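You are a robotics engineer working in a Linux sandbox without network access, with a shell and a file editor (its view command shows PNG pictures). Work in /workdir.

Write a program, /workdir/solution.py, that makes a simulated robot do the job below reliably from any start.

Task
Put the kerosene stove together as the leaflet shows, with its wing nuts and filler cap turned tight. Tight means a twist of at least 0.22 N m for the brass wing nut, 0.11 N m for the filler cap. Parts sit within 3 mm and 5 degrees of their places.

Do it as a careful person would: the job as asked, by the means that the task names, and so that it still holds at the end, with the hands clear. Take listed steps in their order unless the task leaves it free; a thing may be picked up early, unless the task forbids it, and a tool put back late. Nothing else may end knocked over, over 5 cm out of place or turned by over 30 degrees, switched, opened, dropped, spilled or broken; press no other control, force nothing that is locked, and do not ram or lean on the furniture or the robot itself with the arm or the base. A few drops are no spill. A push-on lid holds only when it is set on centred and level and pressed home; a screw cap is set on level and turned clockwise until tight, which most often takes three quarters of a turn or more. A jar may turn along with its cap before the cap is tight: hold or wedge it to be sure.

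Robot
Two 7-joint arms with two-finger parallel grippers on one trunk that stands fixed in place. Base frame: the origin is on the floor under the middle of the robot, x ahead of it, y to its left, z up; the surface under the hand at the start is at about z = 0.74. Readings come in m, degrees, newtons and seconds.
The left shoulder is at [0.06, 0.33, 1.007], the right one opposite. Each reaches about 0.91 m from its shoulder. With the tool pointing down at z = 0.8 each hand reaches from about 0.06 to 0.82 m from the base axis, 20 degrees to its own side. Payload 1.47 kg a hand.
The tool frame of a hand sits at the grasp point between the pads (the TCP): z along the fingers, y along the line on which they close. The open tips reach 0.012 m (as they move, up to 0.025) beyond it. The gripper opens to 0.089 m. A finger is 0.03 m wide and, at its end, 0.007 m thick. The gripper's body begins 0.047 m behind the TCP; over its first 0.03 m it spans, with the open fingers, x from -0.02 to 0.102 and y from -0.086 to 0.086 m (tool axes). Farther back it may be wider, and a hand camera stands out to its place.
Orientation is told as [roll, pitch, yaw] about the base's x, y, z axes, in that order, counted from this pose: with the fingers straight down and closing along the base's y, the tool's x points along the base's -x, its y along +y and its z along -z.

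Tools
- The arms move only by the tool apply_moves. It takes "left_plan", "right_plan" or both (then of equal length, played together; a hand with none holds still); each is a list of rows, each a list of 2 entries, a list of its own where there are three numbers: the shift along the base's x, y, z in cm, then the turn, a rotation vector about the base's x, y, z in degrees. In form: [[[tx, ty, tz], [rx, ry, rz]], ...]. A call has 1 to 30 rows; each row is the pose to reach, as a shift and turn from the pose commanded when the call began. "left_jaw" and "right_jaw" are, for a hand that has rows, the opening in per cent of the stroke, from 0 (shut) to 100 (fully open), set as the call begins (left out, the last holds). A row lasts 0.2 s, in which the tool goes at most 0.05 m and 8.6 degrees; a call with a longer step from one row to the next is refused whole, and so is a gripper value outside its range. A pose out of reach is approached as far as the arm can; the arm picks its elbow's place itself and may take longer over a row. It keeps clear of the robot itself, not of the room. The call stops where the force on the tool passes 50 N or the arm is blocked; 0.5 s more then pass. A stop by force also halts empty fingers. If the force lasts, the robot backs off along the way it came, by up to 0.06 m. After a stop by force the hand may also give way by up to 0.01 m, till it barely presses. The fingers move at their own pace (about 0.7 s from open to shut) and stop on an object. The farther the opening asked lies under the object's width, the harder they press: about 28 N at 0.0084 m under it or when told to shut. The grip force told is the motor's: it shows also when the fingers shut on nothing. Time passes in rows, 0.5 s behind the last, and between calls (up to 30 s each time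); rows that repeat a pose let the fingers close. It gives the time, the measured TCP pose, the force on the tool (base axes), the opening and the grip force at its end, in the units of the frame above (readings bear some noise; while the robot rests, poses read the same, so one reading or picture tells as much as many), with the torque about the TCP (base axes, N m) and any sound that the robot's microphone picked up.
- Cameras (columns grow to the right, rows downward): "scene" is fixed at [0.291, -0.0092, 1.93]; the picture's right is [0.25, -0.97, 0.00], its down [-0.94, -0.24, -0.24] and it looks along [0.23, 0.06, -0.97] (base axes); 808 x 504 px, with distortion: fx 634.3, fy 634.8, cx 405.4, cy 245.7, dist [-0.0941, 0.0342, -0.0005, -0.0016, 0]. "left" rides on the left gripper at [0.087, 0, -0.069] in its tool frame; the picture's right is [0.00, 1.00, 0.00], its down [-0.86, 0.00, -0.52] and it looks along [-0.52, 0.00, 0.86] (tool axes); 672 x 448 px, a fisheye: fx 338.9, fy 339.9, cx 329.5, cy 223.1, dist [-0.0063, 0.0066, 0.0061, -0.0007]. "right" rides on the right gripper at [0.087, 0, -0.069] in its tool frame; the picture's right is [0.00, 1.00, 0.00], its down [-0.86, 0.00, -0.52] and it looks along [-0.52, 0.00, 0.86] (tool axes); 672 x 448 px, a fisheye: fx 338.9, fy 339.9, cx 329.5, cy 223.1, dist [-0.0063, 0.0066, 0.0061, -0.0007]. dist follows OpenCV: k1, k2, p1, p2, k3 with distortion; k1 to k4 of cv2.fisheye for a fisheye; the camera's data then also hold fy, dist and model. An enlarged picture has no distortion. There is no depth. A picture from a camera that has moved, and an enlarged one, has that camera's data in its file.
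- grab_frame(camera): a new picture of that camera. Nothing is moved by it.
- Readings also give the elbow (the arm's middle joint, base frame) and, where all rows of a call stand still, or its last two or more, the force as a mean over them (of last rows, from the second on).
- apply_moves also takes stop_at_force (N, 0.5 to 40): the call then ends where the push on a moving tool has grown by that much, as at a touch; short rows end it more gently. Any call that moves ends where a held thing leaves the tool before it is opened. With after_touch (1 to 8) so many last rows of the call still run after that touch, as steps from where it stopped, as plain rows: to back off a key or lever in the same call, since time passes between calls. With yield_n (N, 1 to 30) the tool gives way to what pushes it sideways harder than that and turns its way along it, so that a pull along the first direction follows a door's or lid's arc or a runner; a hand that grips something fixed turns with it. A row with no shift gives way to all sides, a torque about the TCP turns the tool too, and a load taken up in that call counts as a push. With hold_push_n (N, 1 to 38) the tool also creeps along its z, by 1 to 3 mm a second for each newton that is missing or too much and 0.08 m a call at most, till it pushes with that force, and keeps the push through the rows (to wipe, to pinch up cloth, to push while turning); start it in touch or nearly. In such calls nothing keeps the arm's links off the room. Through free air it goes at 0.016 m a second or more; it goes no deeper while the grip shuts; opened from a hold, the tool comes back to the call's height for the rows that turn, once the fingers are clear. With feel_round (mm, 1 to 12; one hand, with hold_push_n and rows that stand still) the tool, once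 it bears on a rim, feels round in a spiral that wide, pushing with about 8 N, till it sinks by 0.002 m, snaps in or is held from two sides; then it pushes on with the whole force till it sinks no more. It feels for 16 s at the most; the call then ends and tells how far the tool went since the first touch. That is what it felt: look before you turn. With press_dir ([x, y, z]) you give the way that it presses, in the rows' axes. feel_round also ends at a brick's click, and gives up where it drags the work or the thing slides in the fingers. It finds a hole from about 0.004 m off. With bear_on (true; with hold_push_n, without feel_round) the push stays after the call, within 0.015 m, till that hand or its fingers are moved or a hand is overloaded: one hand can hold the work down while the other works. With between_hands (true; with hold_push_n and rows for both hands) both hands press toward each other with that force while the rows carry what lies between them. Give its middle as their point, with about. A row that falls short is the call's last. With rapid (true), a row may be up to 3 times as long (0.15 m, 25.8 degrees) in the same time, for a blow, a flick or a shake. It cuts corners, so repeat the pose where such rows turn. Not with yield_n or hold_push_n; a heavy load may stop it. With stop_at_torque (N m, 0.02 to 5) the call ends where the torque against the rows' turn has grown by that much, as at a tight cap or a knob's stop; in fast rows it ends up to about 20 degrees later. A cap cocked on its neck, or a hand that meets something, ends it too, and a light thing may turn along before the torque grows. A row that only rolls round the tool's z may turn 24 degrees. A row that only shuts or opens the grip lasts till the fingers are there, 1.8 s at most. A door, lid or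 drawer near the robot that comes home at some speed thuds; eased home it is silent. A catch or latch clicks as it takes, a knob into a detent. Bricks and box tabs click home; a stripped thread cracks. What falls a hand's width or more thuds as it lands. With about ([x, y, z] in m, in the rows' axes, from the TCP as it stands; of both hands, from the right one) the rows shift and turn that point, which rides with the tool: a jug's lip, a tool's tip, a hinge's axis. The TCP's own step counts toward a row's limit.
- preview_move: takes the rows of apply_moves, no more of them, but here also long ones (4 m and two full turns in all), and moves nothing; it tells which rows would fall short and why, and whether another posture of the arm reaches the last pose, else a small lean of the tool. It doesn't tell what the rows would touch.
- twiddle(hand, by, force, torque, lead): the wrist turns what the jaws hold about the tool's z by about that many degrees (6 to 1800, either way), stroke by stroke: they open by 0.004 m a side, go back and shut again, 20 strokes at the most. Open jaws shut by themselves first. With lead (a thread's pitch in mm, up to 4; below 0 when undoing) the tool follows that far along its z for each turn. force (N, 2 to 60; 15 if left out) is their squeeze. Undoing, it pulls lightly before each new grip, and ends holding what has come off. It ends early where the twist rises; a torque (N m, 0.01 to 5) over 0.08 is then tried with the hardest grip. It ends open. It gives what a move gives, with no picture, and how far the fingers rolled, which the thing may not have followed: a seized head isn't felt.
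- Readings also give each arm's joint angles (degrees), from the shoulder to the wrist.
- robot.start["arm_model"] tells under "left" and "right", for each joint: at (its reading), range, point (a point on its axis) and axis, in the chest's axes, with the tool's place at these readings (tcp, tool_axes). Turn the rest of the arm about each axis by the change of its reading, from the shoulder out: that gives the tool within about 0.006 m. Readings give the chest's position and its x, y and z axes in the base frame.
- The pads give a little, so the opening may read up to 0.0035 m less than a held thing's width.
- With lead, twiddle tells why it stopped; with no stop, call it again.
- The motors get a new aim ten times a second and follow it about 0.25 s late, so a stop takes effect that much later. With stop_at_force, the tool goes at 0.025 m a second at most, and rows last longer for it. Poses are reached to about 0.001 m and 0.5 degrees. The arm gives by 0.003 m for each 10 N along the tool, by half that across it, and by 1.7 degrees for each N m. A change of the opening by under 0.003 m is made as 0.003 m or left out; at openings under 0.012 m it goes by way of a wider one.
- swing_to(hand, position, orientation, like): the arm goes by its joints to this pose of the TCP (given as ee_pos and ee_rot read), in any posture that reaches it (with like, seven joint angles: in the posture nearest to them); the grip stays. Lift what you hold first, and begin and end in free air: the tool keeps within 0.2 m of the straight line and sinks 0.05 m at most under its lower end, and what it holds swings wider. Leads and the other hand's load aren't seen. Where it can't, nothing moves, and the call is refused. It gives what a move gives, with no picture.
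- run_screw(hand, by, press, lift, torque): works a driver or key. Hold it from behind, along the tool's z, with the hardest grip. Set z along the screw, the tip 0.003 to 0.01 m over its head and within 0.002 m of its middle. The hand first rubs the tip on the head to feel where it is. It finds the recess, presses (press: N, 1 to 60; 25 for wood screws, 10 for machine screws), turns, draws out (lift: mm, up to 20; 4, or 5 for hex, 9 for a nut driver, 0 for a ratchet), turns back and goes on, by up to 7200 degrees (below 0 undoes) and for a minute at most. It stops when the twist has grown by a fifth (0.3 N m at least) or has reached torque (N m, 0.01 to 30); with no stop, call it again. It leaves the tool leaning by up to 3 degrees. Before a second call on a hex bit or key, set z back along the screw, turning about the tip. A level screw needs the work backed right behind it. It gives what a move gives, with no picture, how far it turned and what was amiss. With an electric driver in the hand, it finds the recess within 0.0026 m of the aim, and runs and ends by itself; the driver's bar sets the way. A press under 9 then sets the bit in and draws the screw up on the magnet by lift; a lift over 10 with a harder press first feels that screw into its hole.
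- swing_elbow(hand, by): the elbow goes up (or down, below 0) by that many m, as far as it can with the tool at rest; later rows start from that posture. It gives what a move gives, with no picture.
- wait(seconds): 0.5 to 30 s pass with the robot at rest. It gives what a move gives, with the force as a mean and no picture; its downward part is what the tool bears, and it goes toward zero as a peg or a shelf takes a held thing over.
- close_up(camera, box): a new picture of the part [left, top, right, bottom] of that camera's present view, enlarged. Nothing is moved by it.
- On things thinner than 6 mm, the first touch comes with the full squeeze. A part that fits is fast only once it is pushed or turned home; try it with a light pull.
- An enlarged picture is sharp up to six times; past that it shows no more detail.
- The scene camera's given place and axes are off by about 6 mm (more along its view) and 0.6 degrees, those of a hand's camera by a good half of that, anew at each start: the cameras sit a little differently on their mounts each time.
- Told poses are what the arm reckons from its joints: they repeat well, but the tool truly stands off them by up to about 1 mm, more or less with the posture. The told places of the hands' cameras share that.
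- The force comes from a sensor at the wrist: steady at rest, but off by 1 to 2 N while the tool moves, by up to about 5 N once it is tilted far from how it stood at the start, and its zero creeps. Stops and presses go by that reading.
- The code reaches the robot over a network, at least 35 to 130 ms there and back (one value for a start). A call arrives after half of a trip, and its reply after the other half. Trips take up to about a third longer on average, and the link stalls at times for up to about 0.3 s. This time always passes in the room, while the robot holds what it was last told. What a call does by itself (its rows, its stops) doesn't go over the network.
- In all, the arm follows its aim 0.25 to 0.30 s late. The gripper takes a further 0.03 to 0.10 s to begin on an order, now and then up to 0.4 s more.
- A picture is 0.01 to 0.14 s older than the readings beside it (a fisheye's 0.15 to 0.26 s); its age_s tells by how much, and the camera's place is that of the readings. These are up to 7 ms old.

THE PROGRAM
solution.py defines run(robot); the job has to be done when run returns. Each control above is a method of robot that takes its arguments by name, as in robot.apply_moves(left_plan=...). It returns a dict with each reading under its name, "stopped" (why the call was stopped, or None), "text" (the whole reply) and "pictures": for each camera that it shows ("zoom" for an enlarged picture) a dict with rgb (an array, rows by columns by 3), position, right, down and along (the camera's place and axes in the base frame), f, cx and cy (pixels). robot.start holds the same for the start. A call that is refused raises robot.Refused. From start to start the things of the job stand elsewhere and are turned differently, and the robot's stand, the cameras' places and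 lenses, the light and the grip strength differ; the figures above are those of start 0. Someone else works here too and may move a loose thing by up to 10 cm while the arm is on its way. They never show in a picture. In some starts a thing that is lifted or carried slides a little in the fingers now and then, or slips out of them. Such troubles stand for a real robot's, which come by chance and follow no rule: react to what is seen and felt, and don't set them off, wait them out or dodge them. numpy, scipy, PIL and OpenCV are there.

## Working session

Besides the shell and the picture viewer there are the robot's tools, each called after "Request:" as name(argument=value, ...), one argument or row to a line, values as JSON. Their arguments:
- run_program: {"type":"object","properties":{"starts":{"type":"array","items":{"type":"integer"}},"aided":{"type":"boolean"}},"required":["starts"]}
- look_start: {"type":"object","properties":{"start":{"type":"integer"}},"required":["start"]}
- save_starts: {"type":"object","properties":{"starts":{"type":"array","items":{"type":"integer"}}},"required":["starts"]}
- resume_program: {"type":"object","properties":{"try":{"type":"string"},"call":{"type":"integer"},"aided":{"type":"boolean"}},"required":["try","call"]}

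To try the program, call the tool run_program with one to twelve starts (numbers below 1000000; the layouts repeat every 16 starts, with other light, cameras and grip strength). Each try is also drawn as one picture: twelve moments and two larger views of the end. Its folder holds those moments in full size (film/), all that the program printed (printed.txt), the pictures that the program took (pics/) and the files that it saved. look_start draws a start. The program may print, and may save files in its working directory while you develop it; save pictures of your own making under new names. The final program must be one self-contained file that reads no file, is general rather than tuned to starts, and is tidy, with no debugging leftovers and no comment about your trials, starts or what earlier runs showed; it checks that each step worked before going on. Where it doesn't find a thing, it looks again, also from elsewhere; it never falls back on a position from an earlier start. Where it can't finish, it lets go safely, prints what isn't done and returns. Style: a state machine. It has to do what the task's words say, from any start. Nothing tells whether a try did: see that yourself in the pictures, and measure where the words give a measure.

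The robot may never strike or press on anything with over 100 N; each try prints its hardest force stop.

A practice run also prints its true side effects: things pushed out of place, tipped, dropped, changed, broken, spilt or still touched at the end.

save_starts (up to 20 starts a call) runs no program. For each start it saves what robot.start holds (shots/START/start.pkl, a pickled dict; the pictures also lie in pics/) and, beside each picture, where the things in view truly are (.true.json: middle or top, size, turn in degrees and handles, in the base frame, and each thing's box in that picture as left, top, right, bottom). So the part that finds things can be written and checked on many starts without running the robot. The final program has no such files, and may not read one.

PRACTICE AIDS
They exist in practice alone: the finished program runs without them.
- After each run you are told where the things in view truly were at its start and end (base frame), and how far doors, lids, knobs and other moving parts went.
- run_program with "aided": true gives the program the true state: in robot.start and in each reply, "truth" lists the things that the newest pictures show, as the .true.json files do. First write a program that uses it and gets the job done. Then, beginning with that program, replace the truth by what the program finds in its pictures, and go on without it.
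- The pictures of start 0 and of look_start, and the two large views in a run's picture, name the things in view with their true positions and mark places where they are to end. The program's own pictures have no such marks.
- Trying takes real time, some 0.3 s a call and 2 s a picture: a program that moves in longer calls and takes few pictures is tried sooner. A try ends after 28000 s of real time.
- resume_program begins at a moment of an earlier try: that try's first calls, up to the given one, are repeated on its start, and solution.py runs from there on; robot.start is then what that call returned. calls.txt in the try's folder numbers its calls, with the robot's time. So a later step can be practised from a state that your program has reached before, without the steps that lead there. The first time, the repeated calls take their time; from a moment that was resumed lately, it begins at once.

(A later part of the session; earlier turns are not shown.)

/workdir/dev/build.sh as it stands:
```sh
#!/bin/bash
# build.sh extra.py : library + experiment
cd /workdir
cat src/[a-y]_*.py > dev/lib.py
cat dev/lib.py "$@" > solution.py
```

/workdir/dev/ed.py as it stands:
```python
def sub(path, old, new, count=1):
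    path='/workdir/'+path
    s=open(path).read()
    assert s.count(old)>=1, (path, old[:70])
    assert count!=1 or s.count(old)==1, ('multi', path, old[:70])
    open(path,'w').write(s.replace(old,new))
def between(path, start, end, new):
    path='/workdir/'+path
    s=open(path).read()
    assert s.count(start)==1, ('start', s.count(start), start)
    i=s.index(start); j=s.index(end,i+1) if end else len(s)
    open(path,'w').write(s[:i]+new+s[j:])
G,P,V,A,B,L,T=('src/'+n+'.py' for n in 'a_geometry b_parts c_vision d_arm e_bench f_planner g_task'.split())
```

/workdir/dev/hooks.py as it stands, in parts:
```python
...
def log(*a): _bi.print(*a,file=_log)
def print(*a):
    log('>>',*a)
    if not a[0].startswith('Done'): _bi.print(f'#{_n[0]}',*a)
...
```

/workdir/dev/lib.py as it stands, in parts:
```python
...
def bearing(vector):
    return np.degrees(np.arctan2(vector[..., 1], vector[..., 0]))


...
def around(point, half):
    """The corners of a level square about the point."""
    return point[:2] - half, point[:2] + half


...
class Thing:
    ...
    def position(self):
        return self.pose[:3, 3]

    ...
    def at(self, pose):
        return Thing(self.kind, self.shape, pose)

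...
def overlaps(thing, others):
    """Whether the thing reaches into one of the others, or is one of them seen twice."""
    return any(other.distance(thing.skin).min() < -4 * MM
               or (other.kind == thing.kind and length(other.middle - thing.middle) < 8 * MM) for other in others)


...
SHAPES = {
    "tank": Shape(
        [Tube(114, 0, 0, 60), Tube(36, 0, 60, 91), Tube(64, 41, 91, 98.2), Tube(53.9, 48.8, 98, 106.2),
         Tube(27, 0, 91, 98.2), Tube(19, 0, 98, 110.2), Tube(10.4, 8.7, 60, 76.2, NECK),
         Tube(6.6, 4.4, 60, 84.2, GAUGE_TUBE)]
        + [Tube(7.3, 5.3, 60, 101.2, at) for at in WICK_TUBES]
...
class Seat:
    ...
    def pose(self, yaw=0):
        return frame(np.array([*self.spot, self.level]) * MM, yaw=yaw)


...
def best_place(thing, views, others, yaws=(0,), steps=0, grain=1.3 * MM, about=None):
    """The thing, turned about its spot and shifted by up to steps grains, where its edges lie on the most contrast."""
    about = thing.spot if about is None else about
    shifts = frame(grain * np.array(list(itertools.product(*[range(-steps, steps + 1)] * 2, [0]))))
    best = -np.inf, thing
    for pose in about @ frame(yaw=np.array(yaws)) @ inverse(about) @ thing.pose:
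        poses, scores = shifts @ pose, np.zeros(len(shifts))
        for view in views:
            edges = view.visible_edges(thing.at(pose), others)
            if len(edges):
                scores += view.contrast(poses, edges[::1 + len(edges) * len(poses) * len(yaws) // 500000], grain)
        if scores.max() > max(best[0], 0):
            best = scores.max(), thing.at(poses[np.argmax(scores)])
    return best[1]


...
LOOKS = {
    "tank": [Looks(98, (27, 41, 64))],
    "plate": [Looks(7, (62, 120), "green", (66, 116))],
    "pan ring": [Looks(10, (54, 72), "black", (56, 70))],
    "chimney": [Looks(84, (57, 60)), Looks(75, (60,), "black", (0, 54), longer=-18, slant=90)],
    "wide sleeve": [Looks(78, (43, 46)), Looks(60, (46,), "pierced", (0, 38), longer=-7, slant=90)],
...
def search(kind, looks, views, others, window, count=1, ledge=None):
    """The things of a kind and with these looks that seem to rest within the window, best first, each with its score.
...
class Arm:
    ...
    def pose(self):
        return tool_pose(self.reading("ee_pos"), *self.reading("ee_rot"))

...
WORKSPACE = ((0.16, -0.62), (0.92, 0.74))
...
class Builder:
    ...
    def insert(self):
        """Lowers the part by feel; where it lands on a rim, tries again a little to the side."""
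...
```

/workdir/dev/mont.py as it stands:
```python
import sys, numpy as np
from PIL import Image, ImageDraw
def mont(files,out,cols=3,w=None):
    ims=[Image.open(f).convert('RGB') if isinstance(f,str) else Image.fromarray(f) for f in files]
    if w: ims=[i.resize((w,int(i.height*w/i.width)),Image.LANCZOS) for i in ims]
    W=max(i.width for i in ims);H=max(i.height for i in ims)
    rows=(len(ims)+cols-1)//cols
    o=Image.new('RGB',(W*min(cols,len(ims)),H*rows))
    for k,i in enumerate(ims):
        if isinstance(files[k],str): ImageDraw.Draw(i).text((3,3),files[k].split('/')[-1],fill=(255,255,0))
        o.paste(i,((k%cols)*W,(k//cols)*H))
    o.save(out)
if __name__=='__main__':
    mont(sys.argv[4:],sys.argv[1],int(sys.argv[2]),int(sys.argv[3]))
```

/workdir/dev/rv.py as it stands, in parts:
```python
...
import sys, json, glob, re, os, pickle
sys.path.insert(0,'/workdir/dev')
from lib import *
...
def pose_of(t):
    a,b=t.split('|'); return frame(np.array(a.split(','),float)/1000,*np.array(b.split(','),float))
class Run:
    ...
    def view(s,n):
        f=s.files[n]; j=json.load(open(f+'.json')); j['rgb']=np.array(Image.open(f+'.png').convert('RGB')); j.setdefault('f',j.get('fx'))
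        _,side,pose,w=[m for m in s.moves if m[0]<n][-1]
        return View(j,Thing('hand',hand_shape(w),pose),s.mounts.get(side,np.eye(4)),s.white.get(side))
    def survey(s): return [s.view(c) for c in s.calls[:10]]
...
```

```bash
cd /workdir; ls -d runs/059* runs/060*; grep -v "^#" runs/0{59,60}_start150/log.txt -h | sed -E 's/ +/ /g' | cut -c1-200 | head -70
```

```text
runs/059_start150
== survey real 0
 search survey tank 0 [(0.45, '[583.2,130.7,740.0 | -0.1,-0.0,-92.1]')]
 mount [588.8,130.5,740.4 | -0.1,0.1,-90.1] [-2.7,-0.8,2.1 | -0.0,-0.1,0.1] M(0.85,6065)
 mount [588.9,130.5,740.4 | -0.0,0.1,-30.1] [-2.4,-0.5,2.3 | 0.0,-0.2,0.0] M(0.63,4233)
 mount [588.8,130.5,740.4 | 0.1,0.0,29.9] [-2.6,-0.8,2.2 | -0.0,-0.1,0.1] M(0.78,5597)
 mount [588.9,130.5,740.4 | 0.1,-0.0,89.9] [-2.5,-0.4,2.2 | 0.1,-0.1,0.0] M(0.63,4259)
 mount [588.8,130.5,740.4 | -0.0,-0.1,149.9] [-2.6,-0.8,2.2 | -0.0,-0.1,0.1] M(0.78,5524)
 mount [588.9,130.5,740.4 | -0.0,-0.0,-150.1] [-2.4,-0.5,2.3 | 0.0,-0.2,0.0] M(0.63,4305)
 mount [589.3,130.0,740.4 | -0.1,0.1,-90.2] [-0.2,-4.6,-2.0 | 0.1,0.1,-0.5] M(0.82,7117)
 mount [589.4,130.0,740.4 | 0.0,0.1,-30.1] [-0.2,-4.2,-2.1 | 0.2,0.1,-0.5] M(0.60,4966)
 mount [589.4,130.0,740.4 | 0.1,0.0,29.8] [-0.2,-4.6,-2.0 | 0.1,0.1,-0.5] M(0.77,6576)
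 mount [589.4,130.0,740.4 | 0.1,-0.1,89.8] [-0.2,-4.1,-2.1 | 0.2,0.1,-0.5] M(0.60,4944)
 mount [589.4,130.0,740.4 | -0.1,-0.1,149.8] [-0.2,-4.7,-2.0 | 0.1,0.1,-0.5] M(0.76,6553)
 mount [589.4,130.0,740.4 | -0.1,-0.0,-150.1] [-0.2,-4.2,-2.1 | 0.2,0.1,-0.5] M(0.60,5000)
 search best plate 0 [(0.71, '[659.6,448.9,740.0 | -0.0,0.0,6.5]')]
 search best pan ring 0 [(0.68, '[657.7,-170.3,740.0 | -0.0,-0.0,-28.5]')]
 search best chimney 0 [(0.65, '[431.3,-106.8,740.0 | 0.0,-0.0,-0.0]')]
 search best wide sleeve 0 [(0.69, '[464.7,-253.9,740.0 | 0.0,-0.0,-0.0]')]
 search best narrow sleeve 0 [(0.7, '[543.6,-362.5,740.0 | 0.0,-0.0,-0.0]')]
 search best spreader 0 [(0.89, '[699.0,-389.8,740.0 | 0.0,0.0,0.0]')]
 search best rack 0 [(0.78, '[418.6,381.9,740.0 | -0.0,0.0,85.6]')]
 search best cap 0 [(0.78, '[436.2,-7.1,740.0 | -0.0,-0.0,0.0]')]
 overlaps True [415.1,457.5,743.2 | 0.0,83.5,-5.5] -9.0 ['[418.6,381.9,740.0 | -0.0,0.0,85.6]']
 search best dipstick 83.5 []
 search best nut 0 [(0.51, '[390.2,123.8,740.0 | 0.0,0.0,38.1]'), (0.47, '[409.8,200.0,740.0 | 0.0,-0.0,-50.9]'), (0.47, '[422.1,74.9,740.0 | -0.0,0.0,84.0]')]
== seek real 165
 find_near take_stock rack M(0.77,524) d-0.4,-1.0,-0.3 r0.0,0.0,0.1 s-0.1
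 wicks ['425,471', '423,439', '420,407', '418,375', '415,343', '413,311']
 overlaps True [416.3,462.6,743.2 | -0.0,83.5,-12.7] -8.9 ['[418.2,380.9,739.8 | 0.0,-0.0,85.6]']
 search best dipstick 83.5 []
 search best dipstick 83.5 []
 search best dipstick 83.5 []
 search best dipstick 83.5 []
 search best dipstick 83.5 []
 search best dipstick 83.5 []
 overlaps False [454.7,423.6,775.0 | 0.0,83.5,87.6] 2.7 ['[418.2,380.9,739.8 | 0.0,-0.0,85.6]']
 overlaps False [462.7,404.5,775.0 | 0.0,83.5,72.9] 15.6 ['[418.2,380.9,739.8 | 0.0,-0.0,85.6]']
 overlaps False [459.2,473.9,775.0 | 0.0,83.5,-97.1] 2.8 ['[418.2,380.9,739.8 | 0.0,-0.0,85.6]']
 search best dipstick 83.5 [(0.25, '[454.7,423.6,775.0 | 0.0,83.5,87.6]'), (0.12, '[462.7,404.5,775.0 | 0.0,83.5,72.9]'), (0.11, '[459.2,473.9,775.0 | 0.0,83.5,-97.1]')]
 find_lie confirm dipstick M(0.37,63) d-3.4,-0.1,0.0 r0.0,-0.0,-5.9 s0.1
 fit_at_rest confirm dipstick M(0.35,27) d-3.1,-1.0,0.0 r0.0,-0.0,-3.6 s0.5
 fit_at_rest confirm dipstick M(0.43,41) d0.2,-0.5,-0.0 r0.0,-0.0,-0.3 s-0.1
 find_lie confirm dipstick M(0.13,23) d45.0,24.6,0.0 r0.0,0.0,94.1 s-0.0
 fit_at_rest confirm dipstick M(0.25,21) d0.1,0.3,-0.0 r0.0,0.0,0.4 s-0.0
 fit_at_rest confirm dipstick M(0.04,4) d1.3,1.4,0.0 r-0.0,0.0,-1.6 s-0.0
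 find_lie confirm dipstick M(0.32,54) d-0.7,-0.0,-0.0 r0.0,-0.0,2.2 s0.5
 fit_at_rest confirm dipstick M(0.32,30) d-1.1,-0.3,-0.0 r-0.0,0.0,1.3 s-0.2
 fit_at_rest confirm dipstick M(0.37,28) d0.8,0.4,0.0 r-0.0,0.0,-0.7 s0.0
 fit_at_rest forget_the_absent plate M(0.71,1056) d0.3,-0.6,-0.1 r-0.0,-0.0,-0.2 s0.2
 fit_at_rest forget_the_absent pan ring M(0.66,666) d-0.3,-0.6,-0.0 r0.0,-0.0,-0.3 s-0.2
 fit_at_rest forget_the_absent chimney M(0.57,389) d-0.7,0.1,-0.0 r0.0,-0.0,-0.0 s-0.0
 fit_at_rest forget_the_absent wide sleeve M(0.54,359) d0.0,-0.3,0.0 r0.0,-0.0,0.0 s-0.9
 fit_at_rest forget_the_absent narrow sleeve M(0.68,338) d-0.1,-0.4,0.0 r-0.0,-0.0,-0.0 s-0.5
 fit_at_rest forget_the_absent spreader M(0.78,223) d-0.6,-0.2,-0.0 r0.0,-0.0,-0.0 s-0.7
 fit_at_rest forget_the_absent rack M(0.95,826) d0.1,1.1,-0.1 r0.0,0.0,-0.1 s-0.1
 fit_at_rest forget_the_absent cap M(0.78,227) d0.4,-1.1,-0.0 r-0.0,0.0,-0.0 s-0.8
 fit_at_rest forget_the_absent nut M(0.75,363) d-0.2,-0.0,0.0 r0.0,0.0,-2.9 s-1.1
 fit_at_rest forget_the_absent nut M(0.73,349) d-0.2,-0.3,0.0 r0.0,0.0,-1.6 s-0.7
 fit_at_rest forget_the_absent nut M(0.76,373) d0.4,0.0,-0.0 r0.0,0.0,1.9 s0.0
 overlaps True [415.3,459.9,743.2 | -0.0,83.5,-9.2] -8.9 ['[418.2,380.9,739.8 | 0.0,-0.0,85.6]']
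 search best dipstick 83.5 []
 search best dipstick 83.5 []
 search best dipstick 83.5 []
 search best dipstick 83.5 []
 search best dipstick 83.5 []
 search best dipstick 83.5 []
 overlaps False [417.7,469.5,775.0 | 0.0,83.5,-17.6] -3.5 ['[418.2,380.9,739.8 | 0.0,-0.0,85.6]']
 overlaps False [497.8,425.4,775.0 | -0.0,83.5,177.4] 2.6 ['[418.2,380.9,739.8 | 0.0,-0.0,85.6]']
 search best dipstick 83.5 [(0.24, '[417.7,469.5,775.0 | 0.0,83.5,-17.6]')]
 find_lie confirm dipstick M(0.32,48) d0.3,-0.0,0.0 r0.0,0.0,3.4 s-0.9ls: cannot access 'runs/060*': No such file or directory
grep: runs/060_start150/log.txt: No such file or directory
```

```bash
cd /workdir; cp -al runs/059_start150/pics runs/059_start150/kept; cat dev/rv.py; grep -n -A3 "def standing" src/*.py; ls runs/059_start150/kept | grep -v json | tr '\n' ' ' | sed 's/.png//g'; python3 - <<'E'
import sys; sys.path.insert(0,'/workdir/dev')
from ed import *
sub(V,'''        if scores.max() > max(best[0], 0):
            best = scores.max(), thing.at(poses[np.argmax(scores)])
''','''        placed = thing.at(poses[np.argmax(scores)])
        if scores.max() > max(best[0], 0) and (thing.standing or not overlaps(placed, others)):
            best = scores.max(), placed
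''')
E
dev/build.sh
```

```text
# views of a run, by call number, rebuilt from its log and pics
import sys, json, glob, re, os, pickle
sys.path.insert(0,'/workdir/dev')
from lib import *
from PIL import Image
from mont import mont
np.set_printoptions(precision=2,suppress=True,linewidth=170)
def desc(p): return f"[{(p[:3,3]*1000).round(1)} | {Rotation.from_matrix(p[:3,:3]).as_euler('xyz',degrees=True).round(1)}]"
def pose_of(t):
    a,b=t.split('|'); return frame(np.array(a.split(','),float)/1000,*np.array(b.split(','),float))
class Run:
    def __init__(s,name):
        s.d=d='/workdir/runs/'+name; s.log=open(d+'/log.txt').read().splitlines()
        calls=[int(l.split()[0]) for l in open(d+'/calls.txt') if l.split()[-1] in('grab_frame','close_up')]
        files=[f[:-4] for f in sorted(glob.glob(d+('/kept' if os.path.isdir(d+'/kept') else '/pics')+'/*.png'),key=lambda f:int(os.path.basename(f).split('_')[0])) if not os.path.basename(f).startswith('000_')]
        s.files=dict(zip(calls,files)); s.calls=calls; s.moves=[]; s.mounts={}; side=None
        for l in s.log:
            m=re.match(r'#(\d+) t\d+ ([lr])\S* .*?P(\S+) R(\S+) .* w([\d.]+)/',l)
            if m: side=m[2]; s.moves.append((int(m[1]),side,tool_pose(np.array(m[3].split(','),float)/1000,*np.array(m[4].split(','),float)),float(m[5])/1000))
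            m=re.match(r'\s*mount \[(.*?)\] \[(.*?)\]',l)
            if m: s.mounts[side]=pose_of(m[2]); s.tank=pose_of(m[1])
        s.white={}
        if len(calls)>=10:
            for k,cs in (('l',calls[:5]),('r',calls[5:10])): s.white[k]=table_colour([s.view(c) for c in cs])
    def view(s,n):
        f=s.files[n]; j=json.load(open(f+'.json')); j['rgb']=np.array(Image.open(f+'.png').convert('RGB')); j.setdefault('f',j.get('fx'))
        _,side,pose,w=[m for m in s.moves if m[0]<n][-1]
        return View(j,Thing('hand',hand_shape(w),pose),s.mounts.get(side,np.eye(4)),s.white.get(side))
    def survey(s): return [s.view(c) for c in s.calls[:10]]
def draw(v,things,others=(),scale=1):
    im=cv2.resize(v.rgb,None,fx=scale,fy=scale,interpolation=cv2.INTER_CUBIC)
    for t in things:
        e=v.visible_edges(t,[o for o in others if o is not t])
        for u in v.project(carry(t.pose,e[:,:3])): cv2.circle(im,tuple((((u+0.5)*scale-0.5)*16).round().astype(int).tolist()),18,(0,255,255),-1,cv2.LINE_AA,4)
    return im
src/a_geometry.py:272:    def standing(self):
src/a_geometry.py-273-        return lean(self.pose) < 45
src/a_geometry.py-274-
src/a_geometry.py-275-    @property
000_left 000_right 000_scene 009_left 011_left 014_left 016_left 018_left 024_right 026_right 029_right 031_right 033_right 036_zoom 038_zoom 041_zoom 043_zoom 049_zoom 051_zoom 054_zoom 056_zoom 060_zoom 063_zoom 065_zoom 068_zoom 070_zoom 073_zoom 075_zoom 078_zoom 080_zoom 083_left 085_left 087_left 089_left 092_left 096_right 098_right 101_right 103_right 105_right 110_zoom 112_zoom 
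```

```bash
cd /workdir/dev; cat > t6.py <<'E'
from rv import *
# the dipstick from the survey views (and the rack views) of past runs, against where it was picked
for name in sys.argv[1:]:
    try:
        R=Run(name); txt='\n'.join(R.log)
        things=[Thing('tank',SHAPES['tank'],pose_of(re.search(r'mount \[(.*?)\]',txt)[1]))]
        for k in ('plate','pan ring','chimney','wide sleeve','narrow sleeve','spreader','rack','cap'):
            things.append(Thing(k,SHAPES[k],pose_of(re.search(r"search \w+ %s 0 \[\([\d.]+, '\[(.*?)\]"%k,txt)[1])))
        old=re.search(r"search \w+ dipstick 83.5 (.*)",txt)[1][:58]
        f=search('dipstick',LOOKS['dipstick'][0],R.survey(),things,WORKSPACE)
        o=[(round(s,2),(t.position[:2]*1000).round().tolist(),round(bearing(t.pose[:3,2]))) for s,t in f[:2]]
        if int(name.split('start')[1])%16==6:
            f=search('dipstick',LOOKS['dipstick'][0],[R.view(c) for c in R.calls[18:21]],things,around(things[7].position,0.17))
            o+=['rack views']+[(round(s,2),(t.position[:2]*1000).round().tolist(),round(bearing(t.pose[:3,2]))) for s,t in f[:2]]
        print(name,old,'->',*o,flush=True)
    except Exception as e: print(name,'ERR',repr(e))
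E
python3 t6.py 059_start150 050_start118 054_start139 054_start137 054_start141 054_start147 050_start117 050_start123 045_start86
```

```text
059_start150 [] -> (0.82, [448.0, 412.0], 76) rack views (0.91, [448.0, 411.0], 75)
050_start118 [] -> (0.8, [449.0, 412.0], 76) rack views (0.93, [450.0, 411.0], 77)
054_start139 [(0.86, '[520.1,410.6,743.2 | 0.0,83.5,-103.9]')] -> (0.8, [521.0, 411.0], -105)
054_start137 [(0.88, '[452.6,531.0,743.2 | 0.0,83.5,-6.6]')] -> (0.88, [452.0, 531.0], -6)
054_start141 [(0.75, '[376.7,368.4,743.2 | 0.0,83.5,-93.5]')] -> (0.75, [377.0, 369.0], -94)
054_start147 [(0.71, '[709.0,314.0,743.2 | 0.0,83.5,96.4]')] -> (0.72, [709.0, 314.0], 97)
050_start117 [(0.52, '[337.4,288.1,743.2 | 0.0,83.5,117.4]')] -> (0.53, [338.0, 288.0], 117)
050_start123 [(0.8, '[521.7,412.6,743.2 | 0.0,83.5,-104.9]')] -> (0.88, [520.0, 413.0], -103)
045_start86 [] -> (0.82, [449.0, 411.0], 76) rack views (0.9, [452.0, 410.0], 79)
```

```bash
cd /workdir; python3 - <<'E'
import glob,re,collections
low=collections.defaultdict(list); sb=collections.defaultdict(list)
for f in sorted(glob.glob('runs/05[0345]_*/log.txt')):
    s=int(f.split('start')[1].split('/')[0]); t=open(f).read(); sv=t.split('== seek')[0]
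    for k,rest in re.findall(r'search best ([a-z ]+) [\d.]+ (.*)',sv):
        sc=[float(x) for x in re.findall(r"\(([\d.]+), '",rest)]; n=3 if k=='nut' else 1
        sc+= [0]*(n+1); low[k].append((sc[n-1],sc[n],s%16))
    for m in re.findall(r'>> (Setback.*|Looking.*)',t): sb[s%16].append(f'{s}:'+m.replace('Setback: the ','')[:34])
for k,v in low.items(): print(k,sorted(v)[:5],'max runner-up',max(x[1] for x in v))
for k in sorted(sb): print(k,sb[k])
E
```

```text
plate [(0.67, 0, 11), (0.67, 0, 11), (0.69, 0, 1), (0.69, 0, 1), (0.69, 0, 7)] max runner-up 0
pan ring [(0.54, 0, 11), (0.55, 0, 3), (0.55, 0, 11), (0.56, 0, 3), (0.58, 0, 3)] max runner-up 0
chimney [(0.59, 0, 3), (0.6, 0, 11), (0.61, 0, 3), (0.62, 0, 9), (0.63, 0, 1)] max runner-up 0
wide sleeve [(0.47, 0, 3), (0.49, 0, 3), (0.55, 0, 0), (0.56, 0, 14), (0.58, 0, 11)] max runner-up 0
narrow sleeve [(0.42, 0.25, 14), (0.55, 0, 3), (0.55, 0, 3), (0.55, 0, 10), (0.55, 0, 11)] max runner-up 0.25
spreader [(0.71, 0, 3), (0.75, 0, 3), (0.76, 0, 5), (0.76, 0, 14), (0.79, 0, 9)] max runner-up 0
rack [(0.43, 0, 11), (0.44, 0, 11), (0.59, 0, 1), (0.61, 0, 3), (0.65, 0, 1)] max runner-up 0
cap [(0.63, 0, 4), (0.64, 0, 0), (0.71, 0, 5), (0.73, 0, 4), (0.75, 0, 9)] max runner-up 0
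dipstick [(0, 0, 6), (0.52, 0, 5), (0.59, 0, 8), (0.67, 0, 1), (0.69, 0, 1)] max runner-up 0
nut [(0.15, 0.15, 4), (0.16, 0.15, 4), (0.23, 0.19, 5), (0.25, 0.17, 1), (0.25, 0.19, 9)] max runner-up 0.28
0 ["144:fingers didn't close on the chimne"]
1 ["113:plate doesn't sit in its place.", "145:wide sleeve didn't come up with th", "145:wide sleeve isn't where it was."]
2 ["114:spreader didn't come up with the h", "114:wide sleeve didn't come up with th"]
3 ['115:right hand was stopped on its way ', "115:plate didn't come up with the hand", "115:nut isn't where it was.", "115:nut didn't come up with the hand.", "147:fingers didn't close on the cap as", "147:tank isn't where it was.", "147:tank isn't where it was.", "147:tank isn't where it was.", "147:tank wouldn't slide (it fell short", "147:tank isn't where it was.", "147:fingers didn't close on the plate ", "147:plate wouldn't slide (it fell shor", "147:plate wouldn't slide (it fell shor", "147:plate wouldn't slide (it fell shor", "147:plate wouldn't slide (it fell shor", "147:plate wouldn't slide (it fell shor", "147:plate wouldn't slide (it fell shor", "147:plate wouldn't slide (it fell shor"]
4 ["116:nut isn't where it was.", '132:Setback: swing_to was refused: it ', '132:Setback: swing_to was refused: it ', "132:wick didn't come up with the hand.", "132:fingers didn't close on the wick a", "132:wick didn't come up with the hand.", "132:chimney didn't come up with the ha", "148:wick didn't come up with the hand.", '148:right hand was stopped on its way ', "148:wide sleeve didn't come up with th", "148:nut isn't where it was."]
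6 ["118:fingers didn't close on the nut as"]
7 ['119:left hand has no free way.', '119:left hand has no free way.', "119:fingers didn't close on the nut as", "119:nut isn't where it was."]
8 ["120:spreader didn't come up with the h"]
9 ["121:narrow sleeve didn't come up with ", '137:right hand was stopped on its way ', '137:left hand was stopped on its way (', "137:pan ring didn't come up with the h", "137:fingers didn't close on the nut as", "137:nut isn't where it was.", "137:fingers didn't close on the nut as", "137:nut isn't where it was."]
11 ["123:fingers didn't close on the nut as", '139:right hand was stopped while linin', '139:right hand was stopped while linin', '139:right hand was stopped on its way ', "139:spreader didn't come up with the h"]
13 ["141:nut didn't come up with the hand."]
14 ['126:Setback: swing_to was refused: it ']
```

```bash
cd /workdir; python3 - <<'E'
import glob,re
for f in sorted(glob.glob('runs/05[0345]_*/log.txt')+glob.glob('runs/04[6-9]_*/log.txt')):
    s=int(f.split('start')[1].split('/')[0]); t=open(f).read(); sv=t.split('== seek')[0]
    m=re.search(r'search \w+ nut [\d.]+ (.*)',sv)
    if not m: continue
    c=re.findall(r"\(([\d.]+), '\[(\d+)\.\d,(-?\d+)",m[1])
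    if len(c)<3 or float(c[2][0])<0.34:
        print(f[5:8],s,s%16,[f'{a}@{x},{y}' for a,x,y in c[:5]],re.findall(r'find_lie confirm nut M\(([\d.]+)',sv),'rescan' if 'forget_the_absent' in t.split('== plan')[0] else '')
E
```

```text
046 90 10 ['0.43@370,138', '0.38@356,197', '0.28@360,247', '0.19@427,-390', '0.13@422,-256'] ['0.58'] 
046 95 15 ['0.38@312,343', '0.31@360,183', '0.23@343,-1', '0.14@566,-428', '0.12@920,-116'] ['0.88'] 
046 96 0 ['0.38@366,88', '0.38@391,222', '0.33@319,118'] [] 
046 97 1 ['0.25@338,-144', '0.24@302,429', '0.18@200,26', '0.18@243,107', '0.16@202,9'] ['0.70', '0.57', '0.28', '0.63'] 
046 98 2 ['0.31@409,17', '0.28@482,7', '0.25@405,-50', '0.16@826,716', '0.15@404,720'] ['0.51', '0.62'] 
049 95 15 ['0.37@312,343', '0.31@360,183', '0.23@342,-1', '0.16@564,-432', '0.13@670,42'] ['0.84'] 
049 98 2 ['0.34@408,17', '0.3@482,6', '0.27@405,-50', '0.18@824,712', '0.16@657,-442'] ['0.78'] 
050 112 0 ['0.43@392,223', '0.39@367,90', '0.33@319,119', '0.28@528,-426', '0.2@546,-406'] [] 
050 113 1 ['0.38@243,108', '0.31@339,-144', '0.25@302,428', '0.17@321,-475', '0.17@532,-30'] ['0.85'] 
050 116 4 ['0.3@330,99', '0.19@479,-451', '0.15@774,706', '0.15@568,707', '0.14@365,718'] ['0.74'] 
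050 117 5 ['0.26@318,-28', '0.26@284,192', '0.23@302,33', '0.19@242,590', '0.17@363,-426'] ['0.86', '0.71', '0.66'] 
054 137 9 ['0.51@498,-201', '0.41@419,255', '0.25@364,134', '0.19@630,-283', '0.14@861,-322'] ['0.87'] 
054 140 12 ['0.43@389,212', '0.35@429,556', '0.27@311,232', '0.19@655,-246', '0.12@656,163'] ['0.51'] 
054 142 14 ['0.56@695,364', '0.44@449,180', '0.27@400,258', '0.17@584,-325', '0.16@754,139'] ['0.74'] 
054 148 4 ['0.31@329,100', '0.29@487,-447', '0.16@782,713', '0.15@451,707', '0.15@636,716'] [] 
```

```bash
cd /workdir; dev/build.sh; awk 'length>120' solution.py; python3 -c "import ast;ast.parse(open('solution.py').read())"; tail -4 solution.py; cp -r src bak/src_060; md5sum solution.py
```

```text
def run(robot):
    Builder(robot).run()
2dd3e3701e2e75c9f379b1f1c190579e  solution.py
```

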